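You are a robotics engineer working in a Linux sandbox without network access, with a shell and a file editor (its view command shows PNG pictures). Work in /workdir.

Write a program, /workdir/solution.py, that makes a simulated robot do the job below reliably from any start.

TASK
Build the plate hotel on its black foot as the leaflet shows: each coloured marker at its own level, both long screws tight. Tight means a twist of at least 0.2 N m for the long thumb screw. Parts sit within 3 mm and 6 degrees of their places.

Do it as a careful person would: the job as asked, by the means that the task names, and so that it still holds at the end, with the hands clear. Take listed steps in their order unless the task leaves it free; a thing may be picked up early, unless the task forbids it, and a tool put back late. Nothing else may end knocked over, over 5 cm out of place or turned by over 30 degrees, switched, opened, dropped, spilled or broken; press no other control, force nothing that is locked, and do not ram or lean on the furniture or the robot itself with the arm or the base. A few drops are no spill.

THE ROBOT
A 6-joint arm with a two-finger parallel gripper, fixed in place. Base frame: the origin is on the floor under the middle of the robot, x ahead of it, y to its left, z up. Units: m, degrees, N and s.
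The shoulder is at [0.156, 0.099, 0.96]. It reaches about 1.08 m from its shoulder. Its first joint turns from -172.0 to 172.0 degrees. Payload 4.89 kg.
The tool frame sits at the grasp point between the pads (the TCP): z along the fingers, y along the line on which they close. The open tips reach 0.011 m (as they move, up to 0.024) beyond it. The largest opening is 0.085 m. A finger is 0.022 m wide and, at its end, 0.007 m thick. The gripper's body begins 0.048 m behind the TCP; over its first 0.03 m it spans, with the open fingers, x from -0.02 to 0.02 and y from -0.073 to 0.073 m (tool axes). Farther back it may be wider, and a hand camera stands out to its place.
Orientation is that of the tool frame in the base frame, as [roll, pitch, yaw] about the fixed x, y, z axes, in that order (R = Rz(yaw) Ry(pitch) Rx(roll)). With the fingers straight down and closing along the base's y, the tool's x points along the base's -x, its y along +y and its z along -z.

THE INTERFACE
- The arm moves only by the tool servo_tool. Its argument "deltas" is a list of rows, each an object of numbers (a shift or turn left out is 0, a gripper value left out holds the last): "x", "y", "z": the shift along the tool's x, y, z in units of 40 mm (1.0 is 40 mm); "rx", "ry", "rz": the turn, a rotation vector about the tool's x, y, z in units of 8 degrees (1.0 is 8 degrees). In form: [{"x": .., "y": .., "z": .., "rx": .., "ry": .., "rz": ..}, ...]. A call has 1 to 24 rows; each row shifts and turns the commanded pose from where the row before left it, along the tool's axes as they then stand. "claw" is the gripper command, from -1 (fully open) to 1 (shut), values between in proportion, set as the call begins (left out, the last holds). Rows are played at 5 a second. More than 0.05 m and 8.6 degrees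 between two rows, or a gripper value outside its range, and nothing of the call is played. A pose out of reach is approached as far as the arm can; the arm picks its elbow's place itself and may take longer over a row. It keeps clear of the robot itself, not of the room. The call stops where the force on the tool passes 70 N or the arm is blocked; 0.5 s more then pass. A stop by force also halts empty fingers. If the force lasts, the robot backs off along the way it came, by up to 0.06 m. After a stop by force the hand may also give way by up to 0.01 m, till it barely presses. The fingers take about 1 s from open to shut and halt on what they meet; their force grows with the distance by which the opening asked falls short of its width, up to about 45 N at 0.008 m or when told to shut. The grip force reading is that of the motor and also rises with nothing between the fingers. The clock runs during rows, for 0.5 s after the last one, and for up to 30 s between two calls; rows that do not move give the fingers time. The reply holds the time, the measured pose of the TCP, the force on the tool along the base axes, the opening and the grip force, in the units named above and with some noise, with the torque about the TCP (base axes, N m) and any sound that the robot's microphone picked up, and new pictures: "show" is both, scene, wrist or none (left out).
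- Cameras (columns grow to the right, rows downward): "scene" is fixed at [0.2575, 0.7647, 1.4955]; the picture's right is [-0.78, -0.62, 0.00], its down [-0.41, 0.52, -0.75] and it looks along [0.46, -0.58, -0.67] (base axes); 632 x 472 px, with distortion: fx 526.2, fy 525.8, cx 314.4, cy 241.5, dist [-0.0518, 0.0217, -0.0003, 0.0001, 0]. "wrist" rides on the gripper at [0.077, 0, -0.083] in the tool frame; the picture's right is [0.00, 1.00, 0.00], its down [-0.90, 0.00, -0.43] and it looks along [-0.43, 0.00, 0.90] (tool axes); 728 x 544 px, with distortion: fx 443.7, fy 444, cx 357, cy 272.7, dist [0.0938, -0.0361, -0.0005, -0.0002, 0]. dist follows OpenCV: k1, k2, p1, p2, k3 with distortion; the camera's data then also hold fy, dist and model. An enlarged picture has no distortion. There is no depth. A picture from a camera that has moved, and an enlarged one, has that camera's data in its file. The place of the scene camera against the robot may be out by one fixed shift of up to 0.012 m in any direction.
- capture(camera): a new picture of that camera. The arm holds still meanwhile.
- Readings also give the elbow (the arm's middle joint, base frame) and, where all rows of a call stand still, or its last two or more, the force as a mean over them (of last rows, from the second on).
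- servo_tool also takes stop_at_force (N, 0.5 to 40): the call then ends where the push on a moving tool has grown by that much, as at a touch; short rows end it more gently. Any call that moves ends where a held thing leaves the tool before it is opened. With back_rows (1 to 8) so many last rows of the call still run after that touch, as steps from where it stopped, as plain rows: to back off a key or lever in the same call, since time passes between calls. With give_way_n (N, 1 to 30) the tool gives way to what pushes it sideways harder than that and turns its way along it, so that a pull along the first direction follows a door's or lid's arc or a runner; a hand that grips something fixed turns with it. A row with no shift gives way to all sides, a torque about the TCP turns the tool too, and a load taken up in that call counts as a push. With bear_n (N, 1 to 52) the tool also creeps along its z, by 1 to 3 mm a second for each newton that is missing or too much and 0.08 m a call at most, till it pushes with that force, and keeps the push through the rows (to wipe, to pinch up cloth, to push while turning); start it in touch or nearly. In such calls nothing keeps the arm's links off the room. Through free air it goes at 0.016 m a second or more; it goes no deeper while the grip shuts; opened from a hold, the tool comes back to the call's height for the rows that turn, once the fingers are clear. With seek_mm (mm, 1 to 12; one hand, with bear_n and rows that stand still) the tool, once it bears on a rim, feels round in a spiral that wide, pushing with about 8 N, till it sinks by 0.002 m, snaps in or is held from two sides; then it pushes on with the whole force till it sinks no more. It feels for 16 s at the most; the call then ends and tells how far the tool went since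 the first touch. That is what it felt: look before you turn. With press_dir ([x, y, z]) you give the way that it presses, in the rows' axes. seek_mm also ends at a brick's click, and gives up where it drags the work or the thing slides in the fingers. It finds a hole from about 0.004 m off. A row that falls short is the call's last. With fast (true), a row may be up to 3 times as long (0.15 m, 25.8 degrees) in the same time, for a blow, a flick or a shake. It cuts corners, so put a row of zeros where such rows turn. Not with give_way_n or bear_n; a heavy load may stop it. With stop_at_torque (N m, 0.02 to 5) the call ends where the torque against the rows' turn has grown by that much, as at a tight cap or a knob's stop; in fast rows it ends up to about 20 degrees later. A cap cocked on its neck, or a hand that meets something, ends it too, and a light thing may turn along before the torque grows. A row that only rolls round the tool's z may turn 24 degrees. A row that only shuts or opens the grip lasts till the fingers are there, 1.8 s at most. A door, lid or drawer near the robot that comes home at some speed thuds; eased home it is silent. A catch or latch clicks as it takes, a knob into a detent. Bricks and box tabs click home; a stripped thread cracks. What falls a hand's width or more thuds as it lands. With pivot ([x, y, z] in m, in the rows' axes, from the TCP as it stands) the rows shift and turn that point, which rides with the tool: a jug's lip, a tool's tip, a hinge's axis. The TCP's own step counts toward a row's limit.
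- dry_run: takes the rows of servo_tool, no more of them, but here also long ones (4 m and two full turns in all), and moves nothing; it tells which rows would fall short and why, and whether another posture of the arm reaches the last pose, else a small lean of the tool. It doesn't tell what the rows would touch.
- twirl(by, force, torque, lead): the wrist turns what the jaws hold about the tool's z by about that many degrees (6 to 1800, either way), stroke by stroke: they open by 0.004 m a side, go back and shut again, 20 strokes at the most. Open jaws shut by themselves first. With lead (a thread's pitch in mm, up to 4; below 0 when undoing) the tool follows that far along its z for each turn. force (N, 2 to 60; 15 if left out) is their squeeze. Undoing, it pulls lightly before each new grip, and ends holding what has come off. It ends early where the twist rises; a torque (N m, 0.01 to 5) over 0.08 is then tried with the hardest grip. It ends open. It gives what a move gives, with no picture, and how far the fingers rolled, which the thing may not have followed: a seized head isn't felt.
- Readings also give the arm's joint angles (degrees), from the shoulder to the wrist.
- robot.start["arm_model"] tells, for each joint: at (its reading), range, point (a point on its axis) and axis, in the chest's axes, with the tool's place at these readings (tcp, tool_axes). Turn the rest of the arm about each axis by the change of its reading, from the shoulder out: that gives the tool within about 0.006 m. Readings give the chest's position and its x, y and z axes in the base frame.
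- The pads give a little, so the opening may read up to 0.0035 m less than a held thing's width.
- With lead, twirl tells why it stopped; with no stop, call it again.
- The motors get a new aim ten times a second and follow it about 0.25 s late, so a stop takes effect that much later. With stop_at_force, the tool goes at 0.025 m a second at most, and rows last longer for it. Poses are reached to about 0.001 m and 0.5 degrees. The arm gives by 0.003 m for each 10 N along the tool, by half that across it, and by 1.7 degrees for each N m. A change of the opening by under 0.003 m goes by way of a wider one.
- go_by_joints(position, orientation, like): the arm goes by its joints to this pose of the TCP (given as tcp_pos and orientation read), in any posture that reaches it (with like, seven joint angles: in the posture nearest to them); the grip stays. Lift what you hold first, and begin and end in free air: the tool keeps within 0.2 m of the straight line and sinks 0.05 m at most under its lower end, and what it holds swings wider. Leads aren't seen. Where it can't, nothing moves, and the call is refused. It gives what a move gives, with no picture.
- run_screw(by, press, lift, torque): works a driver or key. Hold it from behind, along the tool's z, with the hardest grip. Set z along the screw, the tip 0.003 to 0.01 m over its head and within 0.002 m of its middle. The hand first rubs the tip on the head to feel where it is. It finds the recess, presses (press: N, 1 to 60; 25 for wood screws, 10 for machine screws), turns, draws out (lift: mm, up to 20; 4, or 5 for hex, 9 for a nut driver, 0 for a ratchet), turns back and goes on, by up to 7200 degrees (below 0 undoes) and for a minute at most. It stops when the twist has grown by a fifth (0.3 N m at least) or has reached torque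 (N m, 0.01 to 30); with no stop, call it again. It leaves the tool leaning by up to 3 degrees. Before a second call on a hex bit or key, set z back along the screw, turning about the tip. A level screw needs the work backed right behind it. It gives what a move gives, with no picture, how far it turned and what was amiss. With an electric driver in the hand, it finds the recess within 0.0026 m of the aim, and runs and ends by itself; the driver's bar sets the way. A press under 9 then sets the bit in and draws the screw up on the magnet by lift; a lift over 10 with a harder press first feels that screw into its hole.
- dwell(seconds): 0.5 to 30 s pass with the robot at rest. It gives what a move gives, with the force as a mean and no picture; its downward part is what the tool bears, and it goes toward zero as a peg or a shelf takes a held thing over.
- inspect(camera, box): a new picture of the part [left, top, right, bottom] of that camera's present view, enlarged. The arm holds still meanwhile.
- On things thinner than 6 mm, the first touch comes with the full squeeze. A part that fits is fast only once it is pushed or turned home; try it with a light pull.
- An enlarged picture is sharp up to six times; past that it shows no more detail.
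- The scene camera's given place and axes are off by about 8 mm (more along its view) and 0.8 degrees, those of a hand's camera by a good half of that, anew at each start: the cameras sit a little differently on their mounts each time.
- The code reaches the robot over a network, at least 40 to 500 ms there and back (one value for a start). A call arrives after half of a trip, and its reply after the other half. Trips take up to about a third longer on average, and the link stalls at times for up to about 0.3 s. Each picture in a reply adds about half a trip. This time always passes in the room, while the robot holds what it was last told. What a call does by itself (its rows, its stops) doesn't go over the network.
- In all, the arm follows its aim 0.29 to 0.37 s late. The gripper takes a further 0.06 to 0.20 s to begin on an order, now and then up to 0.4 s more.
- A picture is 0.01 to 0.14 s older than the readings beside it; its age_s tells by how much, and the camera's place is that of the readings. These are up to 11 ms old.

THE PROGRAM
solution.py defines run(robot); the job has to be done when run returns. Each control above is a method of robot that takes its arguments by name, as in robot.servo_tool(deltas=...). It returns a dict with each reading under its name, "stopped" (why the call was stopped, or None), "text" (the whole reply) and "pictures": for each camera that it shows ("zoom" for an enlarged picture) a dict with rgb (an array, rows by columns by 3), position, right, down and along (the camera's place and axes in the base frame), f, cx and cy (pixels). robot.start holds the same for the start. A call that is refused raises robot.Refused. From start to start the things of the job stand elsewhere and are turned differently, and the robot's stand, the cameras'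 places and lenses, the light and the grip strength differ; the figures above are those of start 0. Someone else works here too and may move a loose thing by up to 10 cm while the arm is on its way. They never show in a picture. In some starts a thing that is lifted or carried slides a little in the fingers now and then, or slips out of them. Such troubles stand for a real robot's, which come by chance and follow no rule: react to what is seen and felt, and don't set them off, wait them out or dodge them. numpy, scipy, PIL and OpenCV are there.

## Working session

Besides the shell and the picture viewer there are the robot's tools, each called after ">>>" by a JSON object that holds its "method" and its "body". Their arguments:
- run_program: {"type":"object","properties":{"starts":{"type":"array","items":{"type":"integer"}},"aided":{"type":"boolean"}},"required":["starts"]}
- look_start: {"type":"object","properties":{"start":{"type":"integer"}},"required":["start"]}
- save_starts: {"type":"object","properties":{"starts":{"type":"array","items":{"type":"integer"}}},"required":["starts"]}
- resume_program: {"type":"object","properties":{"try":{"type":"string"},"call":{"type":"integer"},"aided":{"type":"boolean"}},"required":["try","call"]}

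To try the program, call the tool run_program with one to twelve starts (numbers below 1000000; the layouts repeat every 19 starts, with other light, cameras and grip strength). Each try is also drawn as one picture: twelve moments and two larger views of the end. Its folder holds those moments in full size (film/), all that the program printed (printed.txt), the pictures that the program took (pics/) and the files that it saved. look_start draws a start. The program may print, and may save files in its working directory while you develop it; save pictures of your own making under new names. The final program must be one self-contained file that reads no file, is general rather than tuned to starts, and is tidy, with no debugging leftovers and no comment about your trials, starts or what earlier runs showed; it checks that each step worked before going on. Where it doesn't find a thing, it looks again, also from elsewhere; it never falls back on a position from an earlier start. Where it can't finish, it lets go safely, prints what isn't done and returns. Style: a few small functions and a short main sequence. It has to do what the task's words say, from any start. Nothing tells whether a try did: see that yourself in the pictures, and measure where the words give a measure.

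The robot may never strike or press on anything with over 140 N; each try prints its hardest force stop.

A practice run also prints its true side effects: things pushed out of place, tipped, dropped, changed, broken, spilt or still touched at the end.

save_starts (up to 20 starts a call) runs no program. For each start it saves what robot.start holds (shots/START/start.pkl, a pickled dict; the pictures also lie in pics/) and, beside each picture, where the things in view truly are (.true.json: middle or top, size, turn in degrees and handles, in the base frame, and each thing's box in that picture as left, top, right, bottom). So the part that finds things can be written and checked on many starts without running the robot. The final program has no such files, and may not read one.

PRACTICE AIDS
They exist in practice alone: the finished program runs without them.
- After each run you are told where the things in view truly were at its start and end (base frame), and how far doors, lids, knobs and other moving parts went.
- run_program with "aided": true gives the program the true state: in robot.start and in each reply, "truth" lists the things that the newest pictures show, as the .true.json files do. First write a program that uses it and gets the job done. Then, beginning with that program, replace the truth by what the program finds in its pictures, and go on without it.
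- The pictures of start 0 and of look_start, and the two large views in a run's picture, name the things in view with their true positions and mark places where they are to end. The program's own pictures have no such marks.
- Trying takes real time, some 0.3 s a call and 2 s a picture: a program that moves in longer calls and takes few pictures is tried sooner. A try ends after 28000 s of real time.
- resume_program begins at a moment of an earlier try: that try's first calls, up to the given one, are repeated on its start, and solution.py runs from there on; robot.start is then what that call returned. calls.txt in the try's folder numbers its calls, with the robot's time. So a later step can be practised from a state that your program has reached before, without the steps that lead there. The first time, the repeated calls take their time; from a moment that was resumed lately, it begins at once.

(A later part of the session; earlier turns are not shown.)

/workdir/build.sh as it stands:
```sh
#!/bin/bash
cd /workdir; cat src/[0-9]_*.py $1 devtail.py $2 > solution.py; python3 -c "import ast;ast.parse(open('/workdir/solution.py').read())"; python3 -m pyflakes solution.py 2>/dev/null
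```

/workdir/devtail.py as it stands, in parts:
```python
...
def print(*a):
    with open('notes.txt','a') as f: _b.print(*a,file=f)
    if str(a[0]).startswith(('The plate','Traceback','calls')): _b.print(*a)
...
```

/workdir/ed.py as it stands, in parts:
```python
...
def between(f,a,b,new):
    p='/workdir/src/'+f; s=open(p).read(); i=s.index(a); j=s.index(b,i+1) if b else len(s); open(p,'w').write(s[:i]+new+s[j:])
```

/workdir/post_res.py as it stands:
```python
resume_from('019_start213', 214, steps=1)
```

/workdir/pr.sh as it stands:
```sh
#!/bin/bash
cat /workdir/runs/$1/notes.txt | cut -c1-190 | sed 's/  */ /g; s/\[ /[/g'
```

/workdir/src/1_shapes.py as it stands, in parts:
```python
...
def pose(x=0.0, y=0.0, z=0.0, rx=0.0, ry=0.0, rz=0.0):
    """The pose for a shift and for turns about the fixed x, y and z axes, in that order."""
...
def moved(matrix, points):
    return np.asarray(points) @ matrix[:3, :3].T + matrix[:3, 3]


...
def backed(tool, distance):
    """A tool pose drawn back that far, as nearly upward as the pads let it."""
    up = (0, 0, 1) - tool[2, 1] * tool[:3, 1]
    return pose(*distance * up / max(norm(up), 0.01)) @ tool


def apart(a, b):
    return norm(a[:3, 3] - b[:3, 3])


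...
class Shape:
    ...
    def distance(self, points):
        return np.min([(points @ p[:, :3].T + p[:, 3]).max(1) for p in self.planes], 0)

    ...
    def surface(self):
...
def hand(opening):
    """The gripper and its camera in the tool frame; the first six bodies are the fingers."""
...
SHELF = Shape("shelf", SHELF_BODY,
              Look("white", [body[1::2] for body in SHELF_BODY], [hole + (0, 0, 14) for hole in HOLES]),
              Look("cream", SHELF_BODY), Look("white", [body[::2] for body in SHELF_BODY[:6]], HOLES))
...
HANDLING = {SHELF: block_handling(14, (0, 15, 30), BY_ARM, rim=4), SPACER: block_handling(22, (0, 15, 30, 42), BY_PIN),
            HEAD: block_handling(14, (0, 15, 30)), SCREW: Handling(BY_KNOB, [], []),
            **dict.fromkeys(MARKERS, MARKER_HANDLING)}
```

>>> {"method": "resume_program", "body": {"try": "019_start213", "call": 214, "aided": true}}

```text
start 213: the program ran to its end; ended at 1177 s after 250 calls; force stops 0; side effects: none; picture: runs/021_start213/film.png
truly, at the start (base frame, m): red level marker middle [0.841, -0.226, 0.752], turned 30.0 degrees; hotel shelf middle [0.719, 0.069, 0.749], turned -87.0 degrees; spacer block middle [0.925, 0.088, 0.761], turned 176.0 degrees; yellow level marker middle [0.698, -0.05, 0.752], turned -7.0 degrees; hotel shelf middle [0.695, -0.26, 0.749], turned -90.0 degrees; spacer block middle [0.974, -0.068, 0.761], turned -84.0 degrees; green level marker middle [0.699, -0.097, 0.752], turned 81.0 degrees; hotel shelf middle [0.704, 0.208, 0.749], turned -94.0 degrees; spacer block middle [0.875, 0.193, 0.761], turned -92.0 degrees; blue level marker middle [0.567, -0.186, 0.752], turned -73.0 degrees; hotel shelf middle [0.781, -0.453, 0.749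], turned -169.0 degrees; spacer block middle [0.985, -0.422, 0.761], turned -122.0 degrees; purple level marker middle [0.582, 0.01, 0.752], turned 96.0 degrees; hotel shelf middle [0.72, 0.354, 0.749], turned -93.0 degrees; head block middle [0.686, -0.646, 0.747], turned -17.0 degrees; long thumb screw middle [0.954, 0.354, 0.846], turned -110.0 degrees
truly, at the end (base frame, m): red level marker middle [0.733, -0.063, 0.773], turned 75.0 degrees; hotel shelf middle [0.824, -0.1, 0.765], turned -90.0 degrees; spacer block middle [0.781, -0.1, 0.791], turned -90.0 degrees; yellow level marker middle [0.733, -0.063, 0.809], turned -14.0 degrees; hotel shelf middle [0.825, -0.099, 0.801], turned -90.0 degrees; spacer block middle [0.664, -0.379, 0.761], turned -92.0 degrees; green level marker middle [0.699, -0.097, 0.752], turned 81.0 degrees; hotel shelf middle [0.704, 0.208, 0.749], turned -94.0 degrees; spacer block middle [0.875, 0.193, 0.761], turned -92.0 degrees; hotel shelf middle [0.741, -0.432, 0.761], turned 27.0 degrees; spacer block middle [0.781, -0.099, 0.827], turned -90.0 degrees; purple level marker middle [0.582, 0.01, 0.752], turned 96.0 degrees; hotel shelf middle [0.72, 0.354, 0.749], turned -93.0 degrees; head block middle [0.686, -0.646, 0.747], turned -17.0 degrees; long thumb screw middle [0.954, 0.354, 0.846], turned -110.0 degrees; long thumb screw middle [0.934, 0.298, 0.846], turned -110.0 degrees
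The plate hotel is not finished: a shelf could not be put in its place.
calls 250 sim 1177.2 real 723 cpu 112
```

```bash
cd /workdir && ./pr.sh 021_start213 | head -80
```

```text
Looking again: resumed while holding.
 lost ['shelf']
 [19] stray shelf [837.1 -230.9 750.2] [783.1 -230.1 755.7 177.7 -0. 87.9] 0.94
 survey: missing []
[19] t=547.0 carry shelf [783.1 -230.1 755.7 177.7 -0. 87.9] to [740. -399.9 791. 135. 90. 0. ] cost 7.5 [12.6 21.9 126.4]
 confirm shelf [-0.2 -0.2 -0. -0. 0.1 0. ] 0.96
 gripped [1.1 -2.2 -0.7 -0.1 -0.2 -0.4] 43.9
 hold [-0.7 0.6 -1.1 -0.5 0.2 0.3] 0.75
 put shelf [0.3 -1.3 -0.8] 0
 confirm shelf [-0. 0.3 4.6 5.7 -0. 0. ] 0.06
Looking again: the shelf is not where it should be.
 lost ['shelf']
 [51] stray shelf [744.8 -460.1 761.2] [724.9 -410. 768.8 -180. 13.6 24. ] 0.98
 survey: missing []
[51] t=639.6 carry shelf [724.9 -410. 768.8 -180. 13.6 24. ] to [740. -369.9 791. 135. 90. 0. ] cost 7.5 [-4. 10.6 68.9]
 confirm shelf [0.1 -0.1 -0.2 -0. 0.1 0. ] 0.97
 gripped [0.8 0. 0.9 -0.1 0.2 0.2] 43.8
 hold [-0. 0.7 -1.1 -0. -0.3 0.5] 0.75
 put shelf [-1.4 0.2 -0.7] 0
 confirm shelf [0. -1.1 -2.1 -4.9 0. -0. ] 0.06
Looking again: the shelf is not where it should be.
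 lost ['shelf']
 [82] stray shelf [741.1 -434.4 757.5] [714.2 -383.9 770.1 -178.9 11.3 30.9] 0.98
 survey: missing []
[82] t=726.7 carry shelf [714.2 -383.9 770.1 -178.9 11.3 30.9] to [740. -369.9 791. 135. 90. 0. ] cost 7.5 [-2.3 13.6 75.7]
 confirm shelf [0.1 -0.4 -0. -0. 0.1 0.1] 0.97
 gripped [0.1 -0.5 -0.3 0.3 -0.1 0. ] 44.0
 hold [-0.3 0.8 -1. 0. 0.2 0.1] 0.75
 put shelf [0.4 0.8 -0.8] 0
 confirm shelf [-0. -1.7 0.8 -5.3 -0. -0. ] 0.06
Looking again: the shelf is not where it should be.
 lost ['shelf']
 [114] stray shelf [737.9 -432.5 761.2] [716.2 -383.2 769.9 -178.9 11.5 26.9] 0.97
 survey: missing []
[114] t=812.3 carry shelf [716.2 -383.2 769.9 -178.9 11.5 26.9] to [740. -369.9 791. 135. 90. 0. ] cost 7.5 [-3.3 13.2 71.4]
 confirm shelf [-0.1 -0.3 -0.2 -0. 0.1 0. ] 0.96
 gripped [-0.4 -1. -1.1 -0.1 -0.3 0. ] 43.7
 hold [-0.4 0.7 -1.1 -0.1 0.3 0.4] 0.76
 put shelf [1.8 0.4 -0.7] 0
 confirm shelf [0. -0.3 -3.4 -8.1 -0. -0. ] 0.05
Looking again: the shelf is not where it should be.
 lost ['shelf']
 [146] stray shelf [741.8 -431.2 762.8] [718.5 -381.6 770.2 -178.6 10.5 26.8] 0.99
 survey: missing []
[146] t=894.3 carry shelf [718.5 -381.6 770.2 -178.6 10.5 26.8] to [740. -369.9 791. 135. 90. 0. ] cost 7.5 [-3.3 14.2 71.3]
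 confirm shelf [0.4 -0.1 -0.1 -0. 0.1 0.1] 0.97
 gripped [0.6 0.2 -1.9 0.2 0.3 -0.1] 44.0
 hold [-0.4 0.7 -0.8 -0.1 -0.3 0.2] 0.77
 put shelf [-1. -0.2 -0.8] 0
 confirm shelf [0. -3.3 -4.4 -6.7 -0. -0. ] 0.05
Looking again: the shelf is not where it should be.
 lost ['shelf', 'spacer']
 [179] stray shelf [740.7 -430.1 760.3] [717.5 -378.6 770.1 -178.5 10.5 26.5] 0.99
 [187] stray spacer [804.7 -104.8 814.8] [819.2 -104.3 788.7 91.4 86.5 1.7] 0.33
 survey: missing ['spacer']
 [203] stray spacer [632. -383. 792.8] [652.5 -378.7 740. 0. 0. -91.5] 0.72
 survey: missing []
[203] t=1052.1 carry shelf [717.5 -378.6 770.1 -178.5 10.5 26.5] to [740. -369.9 791. 135. 90. 0. ] cost 7.5 [-3.4 14.2 70.8]
 confirm shelf [-0. -0.3 -0.1 -0. 0.1 0.1] 0.96
 gripped [-1.2 -1.6 -1.2 -0.2 0.2 0.1] 43.9
 hold [-0.5 0.7 -0.8 -0.2 -0.3 0.6] 0.75
 put shelf [0.5 -0.2 -0.8] 0
 confirm shelf [-0. 1.2 5.4 10.9 0. 0. ] 0.07
Looking again: the shelf is not where it should be.
 lost ['shelf']
 [234] stray shelf [751. -429.2 761.2] [727.2 -379.8 770.4 -177.7 7.9 27.4] 0.99
 survey: missing []
[234] t=1134.6 carry shelf [727.2 -379.8 770.4 -177.7 7.9 27.4] to [740. -369.9 791. 135. 90. 0. ] cost 7.5 [-3. 17. 72.]
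 confirm shelf [0. -0.1 -0.1 -0. 0.1 0.1] 0.95
 gripped [0.1 -0.3 -1.2 0.2 0.1 0.3] 43.6
 hold [-0.2 0.8 -1. 0.2 -0. 0.4] 0.75
 put shelf [0.5 0.1 -0.8] 0
 confirm shelf [0. -1.4 -1.4 -10.4 -0. -0. ] 0.06
Looking again: the shelf is not where it should be.
The plate hotel is not finished: a shelf could not be put in its place.
calls 250 sim 1177.2 real 723 cpu 112
```

View /workdir/runs/021_start213/film.png

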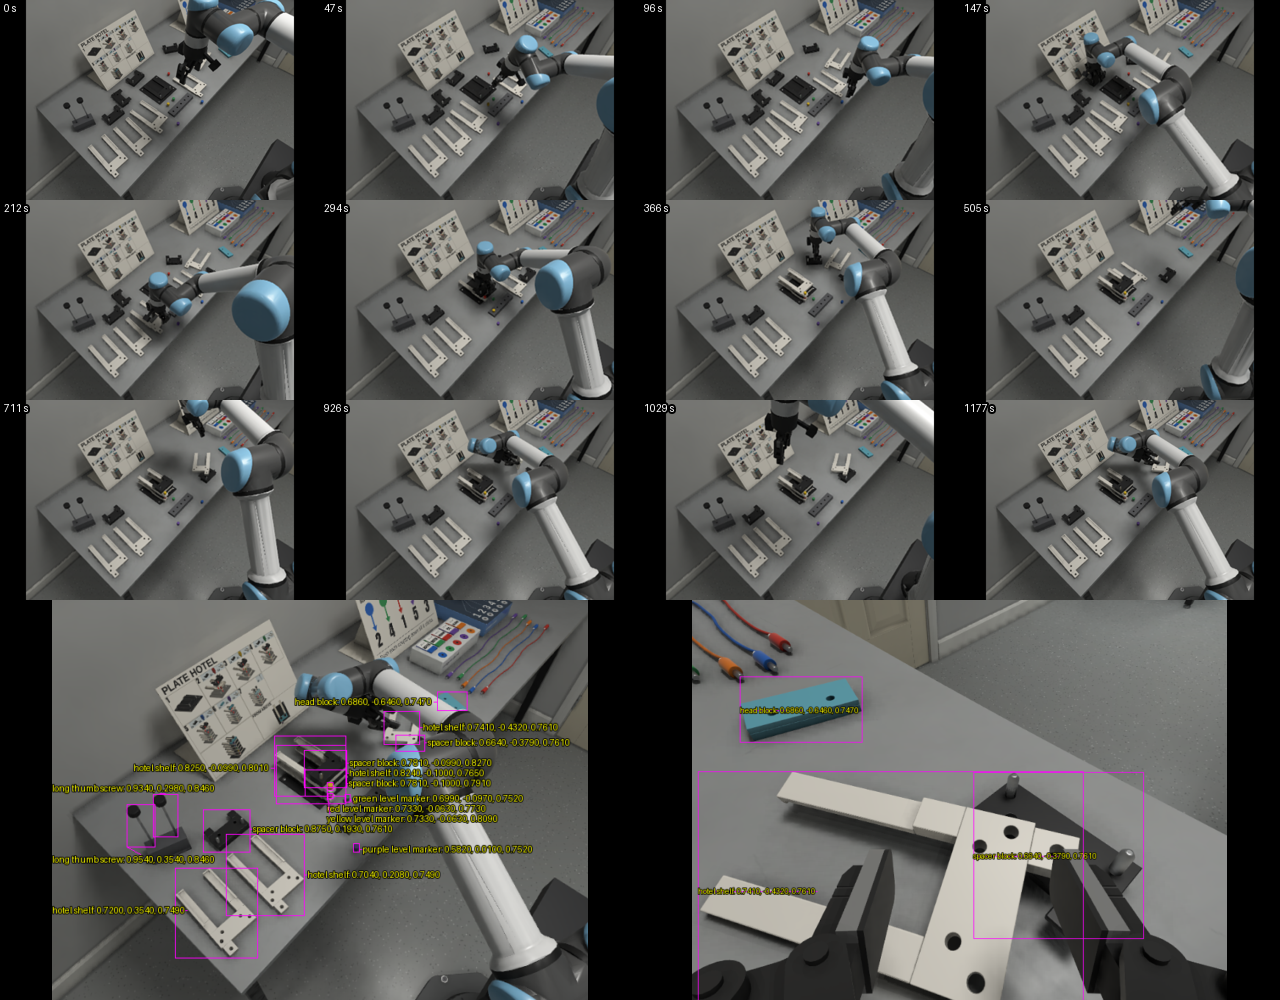

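```bash
cd /workdir && cat > t15.py <<'E'
import lib
from lib import *
rest,onward=HANDLING[SHELF].rests[0]
for g in HANDLING[SHELF].rests[2][1]:
    for stance in (pose(z=51,ry=90),pose(z=51,ry=-90)):
        tool=stance@g.pose
        if tool[2,2]>-0.5 or g.opening<55: continue
        pts=moved(stance,SHELF.surface())
        up=[hand(56).distance(moved(inv(backed(tool,h)),pts)).min() for h in range(0,46,5)]
        ax=[hand(56).distance(moved(inv(tool@pose(z=-h)),pts)).min() for h in range(0,46,5)]
        print(np.round(up,1),np.round(ax,1))
E
python3 t15.py; grep -n "backed" src/*.py; cat lib.py | head -60
```

```text
[ 3.  -0.6 -2.7 -2.7 -2.7 -2.7 -2.7 -2.7 -2.7 -2.7] [ 3.   3.   3.   3.   3.   6.   8.3 10.4 12.7 15.2]
[ 6.   3.  -0.6 -2.6 -2.6 -2.6 -2.6 -2.6 -2.6 -2.6] [ 6.   6.   6.   6.   6.   6.   8.3 10.5 12.7 15.2]
[ 6.   3.  -0.6 -2.6 -2.6 -2.6 -2.6 -2.6 -2.6 -2.6] [ 6.   6.   6.   6.   6.   6.   8.3 10.5 12.7 15.2]
[ 3.  -0.6 -2.7 -2.7 -2.7 -2.7 -2.7 -2.7 -2.7 -2.7] [ 3.   3.   3.   3.   3.   6.   8.3 10.4 12.7 15.2]
src/1_shapes.py:66:def backed(tool, distance):
src/6_handling.py:10:        gaps = cell.robot_gaps(backed(tool, height), opening, cloud)
src/6_handling.py:83:    cell.travel(backed(thing.pose @ grasp.pose, HOVER), grasp.opening)
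src/6_handling.py:89:    arm.settle(backed(tool, 28))
src/6_handling.py:128:    cell.arm.follow([backed(cell.arm.aim, HOVER)], 12)
import glob,pickle,json,sys,time
exec(''.join(open(f).read() for f in sorted(glob.glob('/workdir/src/[0-9]_*.py'))))
np.set_printoptions(precision=1,suppress=True,linewidth=170)
def p6(T): return np.r_[T[:3,3],Rotation.from_matrix(T[:3,:3]).as_euler('xyz',degrees=True)]
def tool_of(r): return pose(*1000*np.array(r['tcp_pos']),*r['orientation'])
def show(view,items,k=1):
    im=np.clip(view.rgb[:,:,::-1]*130,0,255).astype(np.uint8).copy()
    im[view.clear==0]//=2
    im=cv2.resize(im,None,fx=k,fy=k,interpolation=cv2.INTER_CUBIC)
    for shape,T,*txt in items:
        P,N=outline(shape.look_in(T),T,view); uv=view.project(moved(T,P))
        if not len(P): continue
        m,f=edge_offsets(view.tone(shape.look_in(T).tone),uv,N,2)
        for p,ok in zip((uv+.5)*k-.5,f&(abs(m)<1.2)): cv2.circle(im,tuple(p.round().astype(int).tolist()),k//2,(0,255,0) if ok else (0,0,255),-1)
        if txt: cv2.putText(im,str(txt[0]),tuple((uv.mean(0)*k).astype(int).tolist()),0,0.45,(0,255,255),1)
    return im
def tile(ims,cols,name='/workdir/v/m.png'):
    h,w=max(i.shape[0] for i in ims),max(i.shape[1] for i in ims)
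    ims=[cv2.copyMakeBorder(i,0,h-i.shape[0],0,w-i.shape[1],cv2.BORDER_CONSTANT) for i in ims]
    ims+=[ims[0]*0]*(-len(ims)%cols)
    cv2.imwrite(name,np.vstack([np.hstack(ims[i:i+cols]) for i in range(0,len(ims),cols)]))
MOUNT0=View.mount.copy()
def load(run):
    run=glob.glob(f'/workdir/runs/{run}')[0]
    log=pickle.load(open(run+'/log.pkl','rb')); files=sorted(glob.glob(run+'/pics/*_wrist.png'),key=lambda f:int(f.split('/')[-1].split('_')[0])); files=[f for f in files if '/000_' not in f]
    es=[(i+1,e) for i,e in enumerate(log) if 'wrist' in e['pics']]
    assert len(es)==len(files),(len(es),len(files))
    View.mount=log[-1]['mount']
    def mk(i):
        n,e=es[i]; v=View(dict(e['pics']['wrist'],rgb=cv2.imread(files[i])[:,:,::-1]),tool_of(e),1000*e['opening']); v.n=n; v.e=e; return v
    View.casts.clear()
    if len(es)>9: [mk(i) for i in range(5)]; View.casts*=10
    return log,es,mk
def truth(s):
    return json.load(open(f'/workdir/shots/{s%19}/pics/000_scene.true.json'))['things']
class FakeRobot:
    start=dict(tcp_pos=[.5,0,1.15],orientation=[180,0,180],opening=.085)

SHAPES={s.name:s for s in [FOOT,SHELF,SPACER,HEAD,SCREW,RACK,STAND,LEAFLET,*MARKERS]}
def cell_at(log,n):
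    e=log[n-1]; st=e['state']; View.mount=e['mount']; c=Cell(FakeRobot); c.arm.read(e); c.arm.aim=c.arm.at
    c.bench=st['bench']; c.in_hand=st['in_hand']; c.grasp=st['grasp'] and Grasp(*st['grasp'])
    for nm,T,p,h in st['things']:
        t=Thing(SHAPES[nm],T); t.placed=p; c.things.append(t)
        if h: c.held=t
    c.foot=c.all(FOOT)[0]
    return c
def getlog(run): return pickle.load(open(glob.glob(f'/workdir/runs/{run}')[0]+'/log.pkl','rb'))
def first_carry(run):
    import re
    return int(re.search(r'^\[(\d+)\] t=',open(glob.glob(f'/workdir/runs/{run}')[0]+'/printed.txt').read(),re.M).group(1))+1

class _L: log=[{}]
LOG=_L
def fake_carry(cell,thing,choices,goals):
    t0=time.time(); way=plan(cell,thing,choices,[g@s for g in goals for s in thing.shape.spins])
    if way:
        w,g,goal=way; d=g.pose[:3,2]
        print('    move',thing.shape.name,p6(w)[:3],'tilt %.0f'%np.degrees(np.arccos(np.clip(w[2,2],-1,1))),'->',p6(goal)[:3],'tilt %.0f'%np.degrees(np.arccos(np.clip(goal[2,2],-1,1))),'lean %.0f'%np.degrees(np.arccos(-d[2])),'w',g.width,g.opening,'crowd %.1f'%crowding(cell,w@g.pose,g.opening,cell.cloud()),'%.1fs'%(time.time()-t0))
        thing.pose=goal; cell.arm.aim=raised(goal@g.pose,45)
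```

```bash
cd /workdir && cp -r src src_v4 && python3 - <<'E'
from ed import *
between('1_shapes.py','def backed(tool, distance):','def apart(a, b):','''def backed(tool, distance):
    return tool @ pose(z=-distance)


''')
E
sed -n 60,74p src/1_shapes.py; cat ed.py
```

```text
def raised(matrix, height):
    return pose(z=height) @ matrix


def backed(tool, distance):
    return tool @ pose(z=-distance)


def apart(a, b):
    return norm(a[:3, 3] - b[:3, 3])


def heading(matrix):
def sub(f,a,b):
    p='/workdir/src/'+f; s=open(p).read(); assert s.count(a)==1,(f,a,s.count(a)); open(p,'w').write(s.replace(a,b))
def between(f,a,b,new):
    p='/workdir/src/'+f; s=open(p).read(); i=s.index(a); j=s.index(b,i+1) if b else len(s); open(p,'w').write(s[:i]+new+s[j:])
```

```bash
cd /workdir && ./build.sh "" post_res.py && (nohup python3 t13.py runs/019_start2* runs/020_* > o1.txt 2>&1 &) ; sleep 1; echo started
```

```text
started
```

>>> {"method": "resume_program", "body": {"try": "019_start213", "call": 214, "aided": true}}

```text
start 213: the program ran to its end; ended at 669 s after 73 calls; force stops 0; side effects: none; picture: runs/022_start213/film.png
truly, at the start (base frame, m): red level marker middle [0.841, -0.226, 0.752], turned 30.0 degrees; hotel shelf middle [0.719, 0.069, 0.749], turned -87.0 degrees; spacer block middle [0.925, 0.088, 0.761], turned 176.0 degrees; yellow level marker middle [0.698, -0.05, 0.752], turned -7.0 degrees; hotel shelf middle [0.695, -0.26, 0.749], turned -90.0 degrees; spacer block middle [0.974, -0.068, 0.761], turned -84.0 degrees; green level marker middle [0.699, -0.097, 0.752], turned 81.0 degrees; hotel shelf middle [0.704, 0.208, 0.749], turned -94.0 degrees; spacer block middle [0.875, 0.193, 0.761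], turned -92.0 degrees; blue level marker middle [0.567, -0.186, 0.752], turned -73.0 degrees; hotel shelf middle [0.781, -0.453, 0.749], turned -169.0 degrees; spacer block middle [0.985, -0.422, 0.761], turned -122.0 degrees; purple level marker middle [0.582, 0.01, 0.752], turned 96.0 degrees; hotel shelf middle [0.72, 0.354, 0.749], turned -93.0 degrees; head block middle [0.686, -0.646, 0.747], turned -17.0 degrees; long thumb screw middle [0.954, 0.354, 0.846], turned -110.0 degrees
truly, at the end (base frame, m): red level marker middle [0.733, -0.063, 0.773], turned 75.0 degrees; hotel shelf middle [0.824, -0.1, 0.765], turned -90.0 degrees; spacer block middle [0.781, -0.1, 0.791], turned -90.0 degrees; yellow level marker middle [0.733, -0.063, 0.809], turned -14.0 degrees; hotel shelf middle [0.825, -0.099, 0.801], turned -90.0 degrees; spacer block middle [0.661, -0.379, 0.761], turned -90.0 degrees; green level marker middle [0.699, -0.097, 0.752], turned 81.0 degrees; hotel shelf middle [0.704, 0.208, 0.749], turned -94.0 degrees; spacer block middle [0.875, 0.193, 0.761], turned -92.0 degrees; blue level marker middle [0.567, -0.186, 0.752], turned -73.0 degrees; hotel shelf middle [0.825, -0.1, 0.837], turned -90.0 degrees; spacer block middle [0.782, -0.1, 0.827], turned -90.0 degrees; purple level marker middle [0.582, 0.01, 0.752], turned 96.0 degrees; hotel shelf middle [0.72, 0.354, 0.749], turned -93.0 degrees; head block middle [0.686, -0.646, 0.747], turned -17.0 degrees; long thumb screw middle [0.954, 0.354, 0.846], turned -110.0 degrees
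The plate hotel is not finished: end of practice.
calls 73 sim 668.6 real 197 cpu 18
```

```bash
cd /workdir && ./pr.sh 022_start213 | head -80; cat o1.txt
```

```text
Looking again: resumed while holding.
 lost ['shelf']
 [18] stray shelf [836.9 -232.2 752.6] [783.2 -230.2 755.8 177.7 0. 87.9] 0.94
 survey: missing []
[18] t=539.8 carry shelf [783.2 -230.2 755.8 177.7 0. 87.9] to [620.1 -279.9 791. 90. 90. 0. ] cost 7.5 [12.6 21.9 126.3]
 confirm shelf [-0. -0.5 -0.1 -0. 0.1 0.1] 0.94
 gripped [0.5 -0.1 -0.6 0. -0.3 0. ] 44.0
 hold [-0.5 0.7 -0.7 0.1 0.3 0.4] 0.78
 put shelf [-0.4 -0.5 -0.6] 0
 confirm shelf [-0. -0.3 0.5 -0. 0. 0. ] 0.58
[35] t=583.8 carry shelf [619.7 -280.4 791. 146.8 90. 56.8] to [770. -369.9 740. -0. 0. -90. ] cost 3.0 [54.1 31.6 -20.7]
 confirm shelf [0.5 1. -0.2 0.3 0. 0. ] 0.6
 gripped [0.2 -1.1 -1.2 0.3 -0.3 0. ] 44.0
 hold [4.5 0.3 -0.7 0.1 -0.5 -0. ] 0.65
 put shelf [1.1 0. -0.2] 0
 confirm shelf [0. 1. -0.3 -0. 0. 0.1] 0.87
 is_there yellow marker [-0.5 -0.6 -0.1 -0. -0. 0. ] 0.77
[57] t=637.1 carry shelf [771. -369.9 739.7 -0. 0. -89.9] to [770.1 -99.9 828. -0. 0. -90. ] cost 0.0 [0. -0. -52.8]
 confirm shelf [-0.1 0. -0.1 0. -0. -0.1] 0.9
 gripped [-0.1 -0.5 -0.7 0.1 0.3 0.1] 44.1
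 hold [0.2 0.4 -0.1 -0.2 -0.6 0.1] 0.63
 put shelf [1.3 -0.1 -0.5] 0
 confirm shelf [-0.2 1.1 -0.1 0. 0. 0.1] 0.71
The plate hotel is not finished: end of practice.
calls 73 sim 668.6 real 197 cpu 18
019_start209 0 21
    move spacer [939.3 157.2 739.9] tilt 0 -> [ 860.3 -219.7  739.9] tilt 0 lean 0 w 44 56 crowd 5.1 0.6s
    move blue marker [859.1  63.2 755.3] tilt 0 -> [648.1 116.1 755.8] tilt 0 lean 20 w 15 27 crowd 1.9 9.1s
    move red marker [573.6  -8.  754.9] tilt 180 -> [590.  110.  747.4] tilt 90 lean 125 w 15 27 crowd 1.7 1.0s
    move red marker [590.  110.  747.4] tilt 90 -> [648.2  50.1 755.8] tilt 0 lean 45 w 15 27 crowd 1.9 2.1s
    build screw cost 6.0 w 26 38 crowd 1.5
    build screw cost 6.0 w 26 38 crowd 1.6
   done 40
019_start210 1 21
    move yellow marker [755.5  20.  749.8] tilt 0 -> [698.1  66.4 755.8] tilt 0 lean 20 w 15 27 crowd 2.3 9.4s
    move blue marker [758.4  34.9 747.3] tilt 90 -> [639.9 -89.7 747.3] tilt 90 lean 90 w 15 27 crowd 1.8 1.7s
    move blue marker [639.9 -89.7 747.3] tilt 90 -> [697.9 -65.6 755.8] tilt 0 lean 45 w 15 27 crowd 3.7 1.2s
    build spacer cost 4.2 w 44 56 crowd 7.6
    move spacer [ 964.7 -300.2  739.8] tilt 0 -> [ 909.7 -299.9  739.8] tilt 0 lean 30 w 8 20 crowd 5.2 0.8s
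    build screw cost 6.0 w 26 38 crowd 1.5
    build screw cost 6.0 w 26 38 crowd 1.5
   done 32
019_start211 2 20
    move spacer [891.2  49.9 739.9] tilt 0 -> [870.  130.2 739.9] tilt 0 lean 0 w 44 56 crowd 5.1 0.7s
    move red marker [ 654.9 -155.3  747.4] tilt 90 -> [ 660.3 -199.9  747.4] tilt 90 lean 90 w 15 27 crowd 1.8 1.6s
    move red marker [ 660.3 -199.9  747.4] tilt 90 -> [ 606.2 -117.3  755.5] tilt 0 lean 45 w 15 27 crowd 1.8 1.2s
    build screw cost 6.0 w 26 38 crowd 1.5
    build screw cost 6.0 w 26 38 crowd 1.4
   done 44
019_start212 3 21
    move purple marker [ 699.1 -102.   749.7] tilt 0 -> [648.  -17.  755.4] tilt 0 lean 20 w 15 27 crowd 2.1 8.7s
    move green marker [ 690.3 -125.   754.7] tilt 180 -> [710.1 -80.  754.7] tilt 180 lean 180 w 15 27 crowd 5.2 1.6s
    move green marker [710.1 -80.  754.7] tilt 180 -> [800.1 190.  747.2] tilt 90 lean 125 w 15 27 crowd 10.6 2.4s
    move green marker [800.1 190.  747.2] tilt 90 -> [648.   16.  755.4] tilt 0 lean 45 w 15 27 crowd 5.5 1.7s
    move spacer [ 925.6 -450.1  739.7] tilt 0 -> [ 860.  -410.   739.7] tilt 0 lean 30 w 8 20 crowd 4.9 0.8s
    build screw cost 6.0 w 26 38 crowd 1.5
    build screw cost 6.0 w 26 38 crowd 1.4
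   done 82
019_start213 4 21
    move spacer [962.4 -68.8 740. ] tilt 0 -> [ 920.1 -279.9  740. ] tilt 0 lean 0 w 44 56 crowd 5.1 0.7s
    move spacer [ 975.4 -416.7  740. ] tilt 0 -> [ 890.  -369.9  740. ] tilt 0 lean 30 w 8 20 crowd 4.9 0.6s
    build screw cost 6.0 w 26 38 crowd 1.5
    build screw cost 6.0 w 26 38 crowd 1.5
   done 19
019_start218 9 21
    move spacer [927.4 -52.  739.4] tilt 0 -> [ 919.9 -100.   739.5] tilt 0 lean 0 w 44 56 crowd 6.2 0.8s
    move green marker [750.  -10.9 754.9] tilt 0 -> [662.3  10.7 755.7] tilt 0 lean 20 w 15 27 crowd 1.9 10.3s
    move purple marker [734.2  38.7 749.1] tilt 37 -> [669.6 109.4 755.6] tilt 0 lean 35 w 15 27 crowd 6.3 4.7s
    move red marker [710.2  23.  747. ] tilt 90 -> [589.9 -40.1 747. ] tilt 90 lean 90 w 15 27 crowd 1.9 1.5s
    move red marker [589.9 -40.1 747. ] tilt 90 -> [659.9 -22.2 755.7] tilt 0 lean 45 w 15 27 crowd 1.9 1.5s
    move blue marker [701.8 106.6 747. ] tilt 90 -> [589.9  49.9 747. ] tilt 90 lean 90 w 15 27 crowd 3.3 1.1s
    move blue marker [589.9  49.9 747. ] tilt 90 -> [667.2  76.5 755.6] tilt 0 lean 45 w 15 27 crowd 3.3 1.3s
    build screw cost 6.0 w 26 38 crowd 1.4
    build screw cost 6.0 w 26 38 crowd 1.4
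   done 49
017_start196 6 21
    move purple marker [565.8 -95.2 750.5] tilt 0 -> [498.2 -34.  755.7] tilt 0 lean 20 w 15 27 crowd 1.6 12.3s
    move yellow marker [584.4 -49.  748.5] tilt 92 -> [ 498.2 -100.   755.6] tilt 0 lean 45 w 15 27 crowd 10.4 1.2s
    build screw cost 6.0 w 26 38 crowd 1.5
    build screw cost 6.0 w 26 38 crowd 1.4
   done 29
017_start197 7 21
    move spacer [849.9  -2.3 738.7] tilt 0 -> [ 820.1 -499.9  739.3] tilt 0 lean 0 w 44 56 crowd 5.1 0.9s
    move blue marker [638.  -27.8 754.6] tilt 0 -> [548.4  16.  755.3] tilt 0 lean 20 w 15 27 crowd 2.2 10.4s
    move purple marker [602.3 -15.6 749.4] tilt 0 -> [548.4 -83.  755.3] tilt 0 lean 20 w 15 27 crowd 1.8 10.3s
    build spacer cost 3.0 w 44 56 crowd 5.0
    build screw cost 6.0 w 26 38 crowd 1.4
    build screw cost 6.0 w 26 38 crowd 1.5
   done 44
```

```bash
cd /workdir && sleep 200; tail -n +62 o1.txt; ./build.sh "" ""; tail -3 solution.py
```

```text
    build screw cost 6.0 w 26 38 crowd 1.4
    build screw cost 6.0 w 26 38 crowd 1.5
   done 44
    except Exception: print(_tb.format_exc())
    finally:
        _pickle.dump(LOG.log, open('log.pkl', 'wb')); print('calls', len(LOG.log), 'sim', LOG.log[-1].get('t'), 'real', round(_time.time() - t0), 'cpu', round(_time.process_time()))
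```

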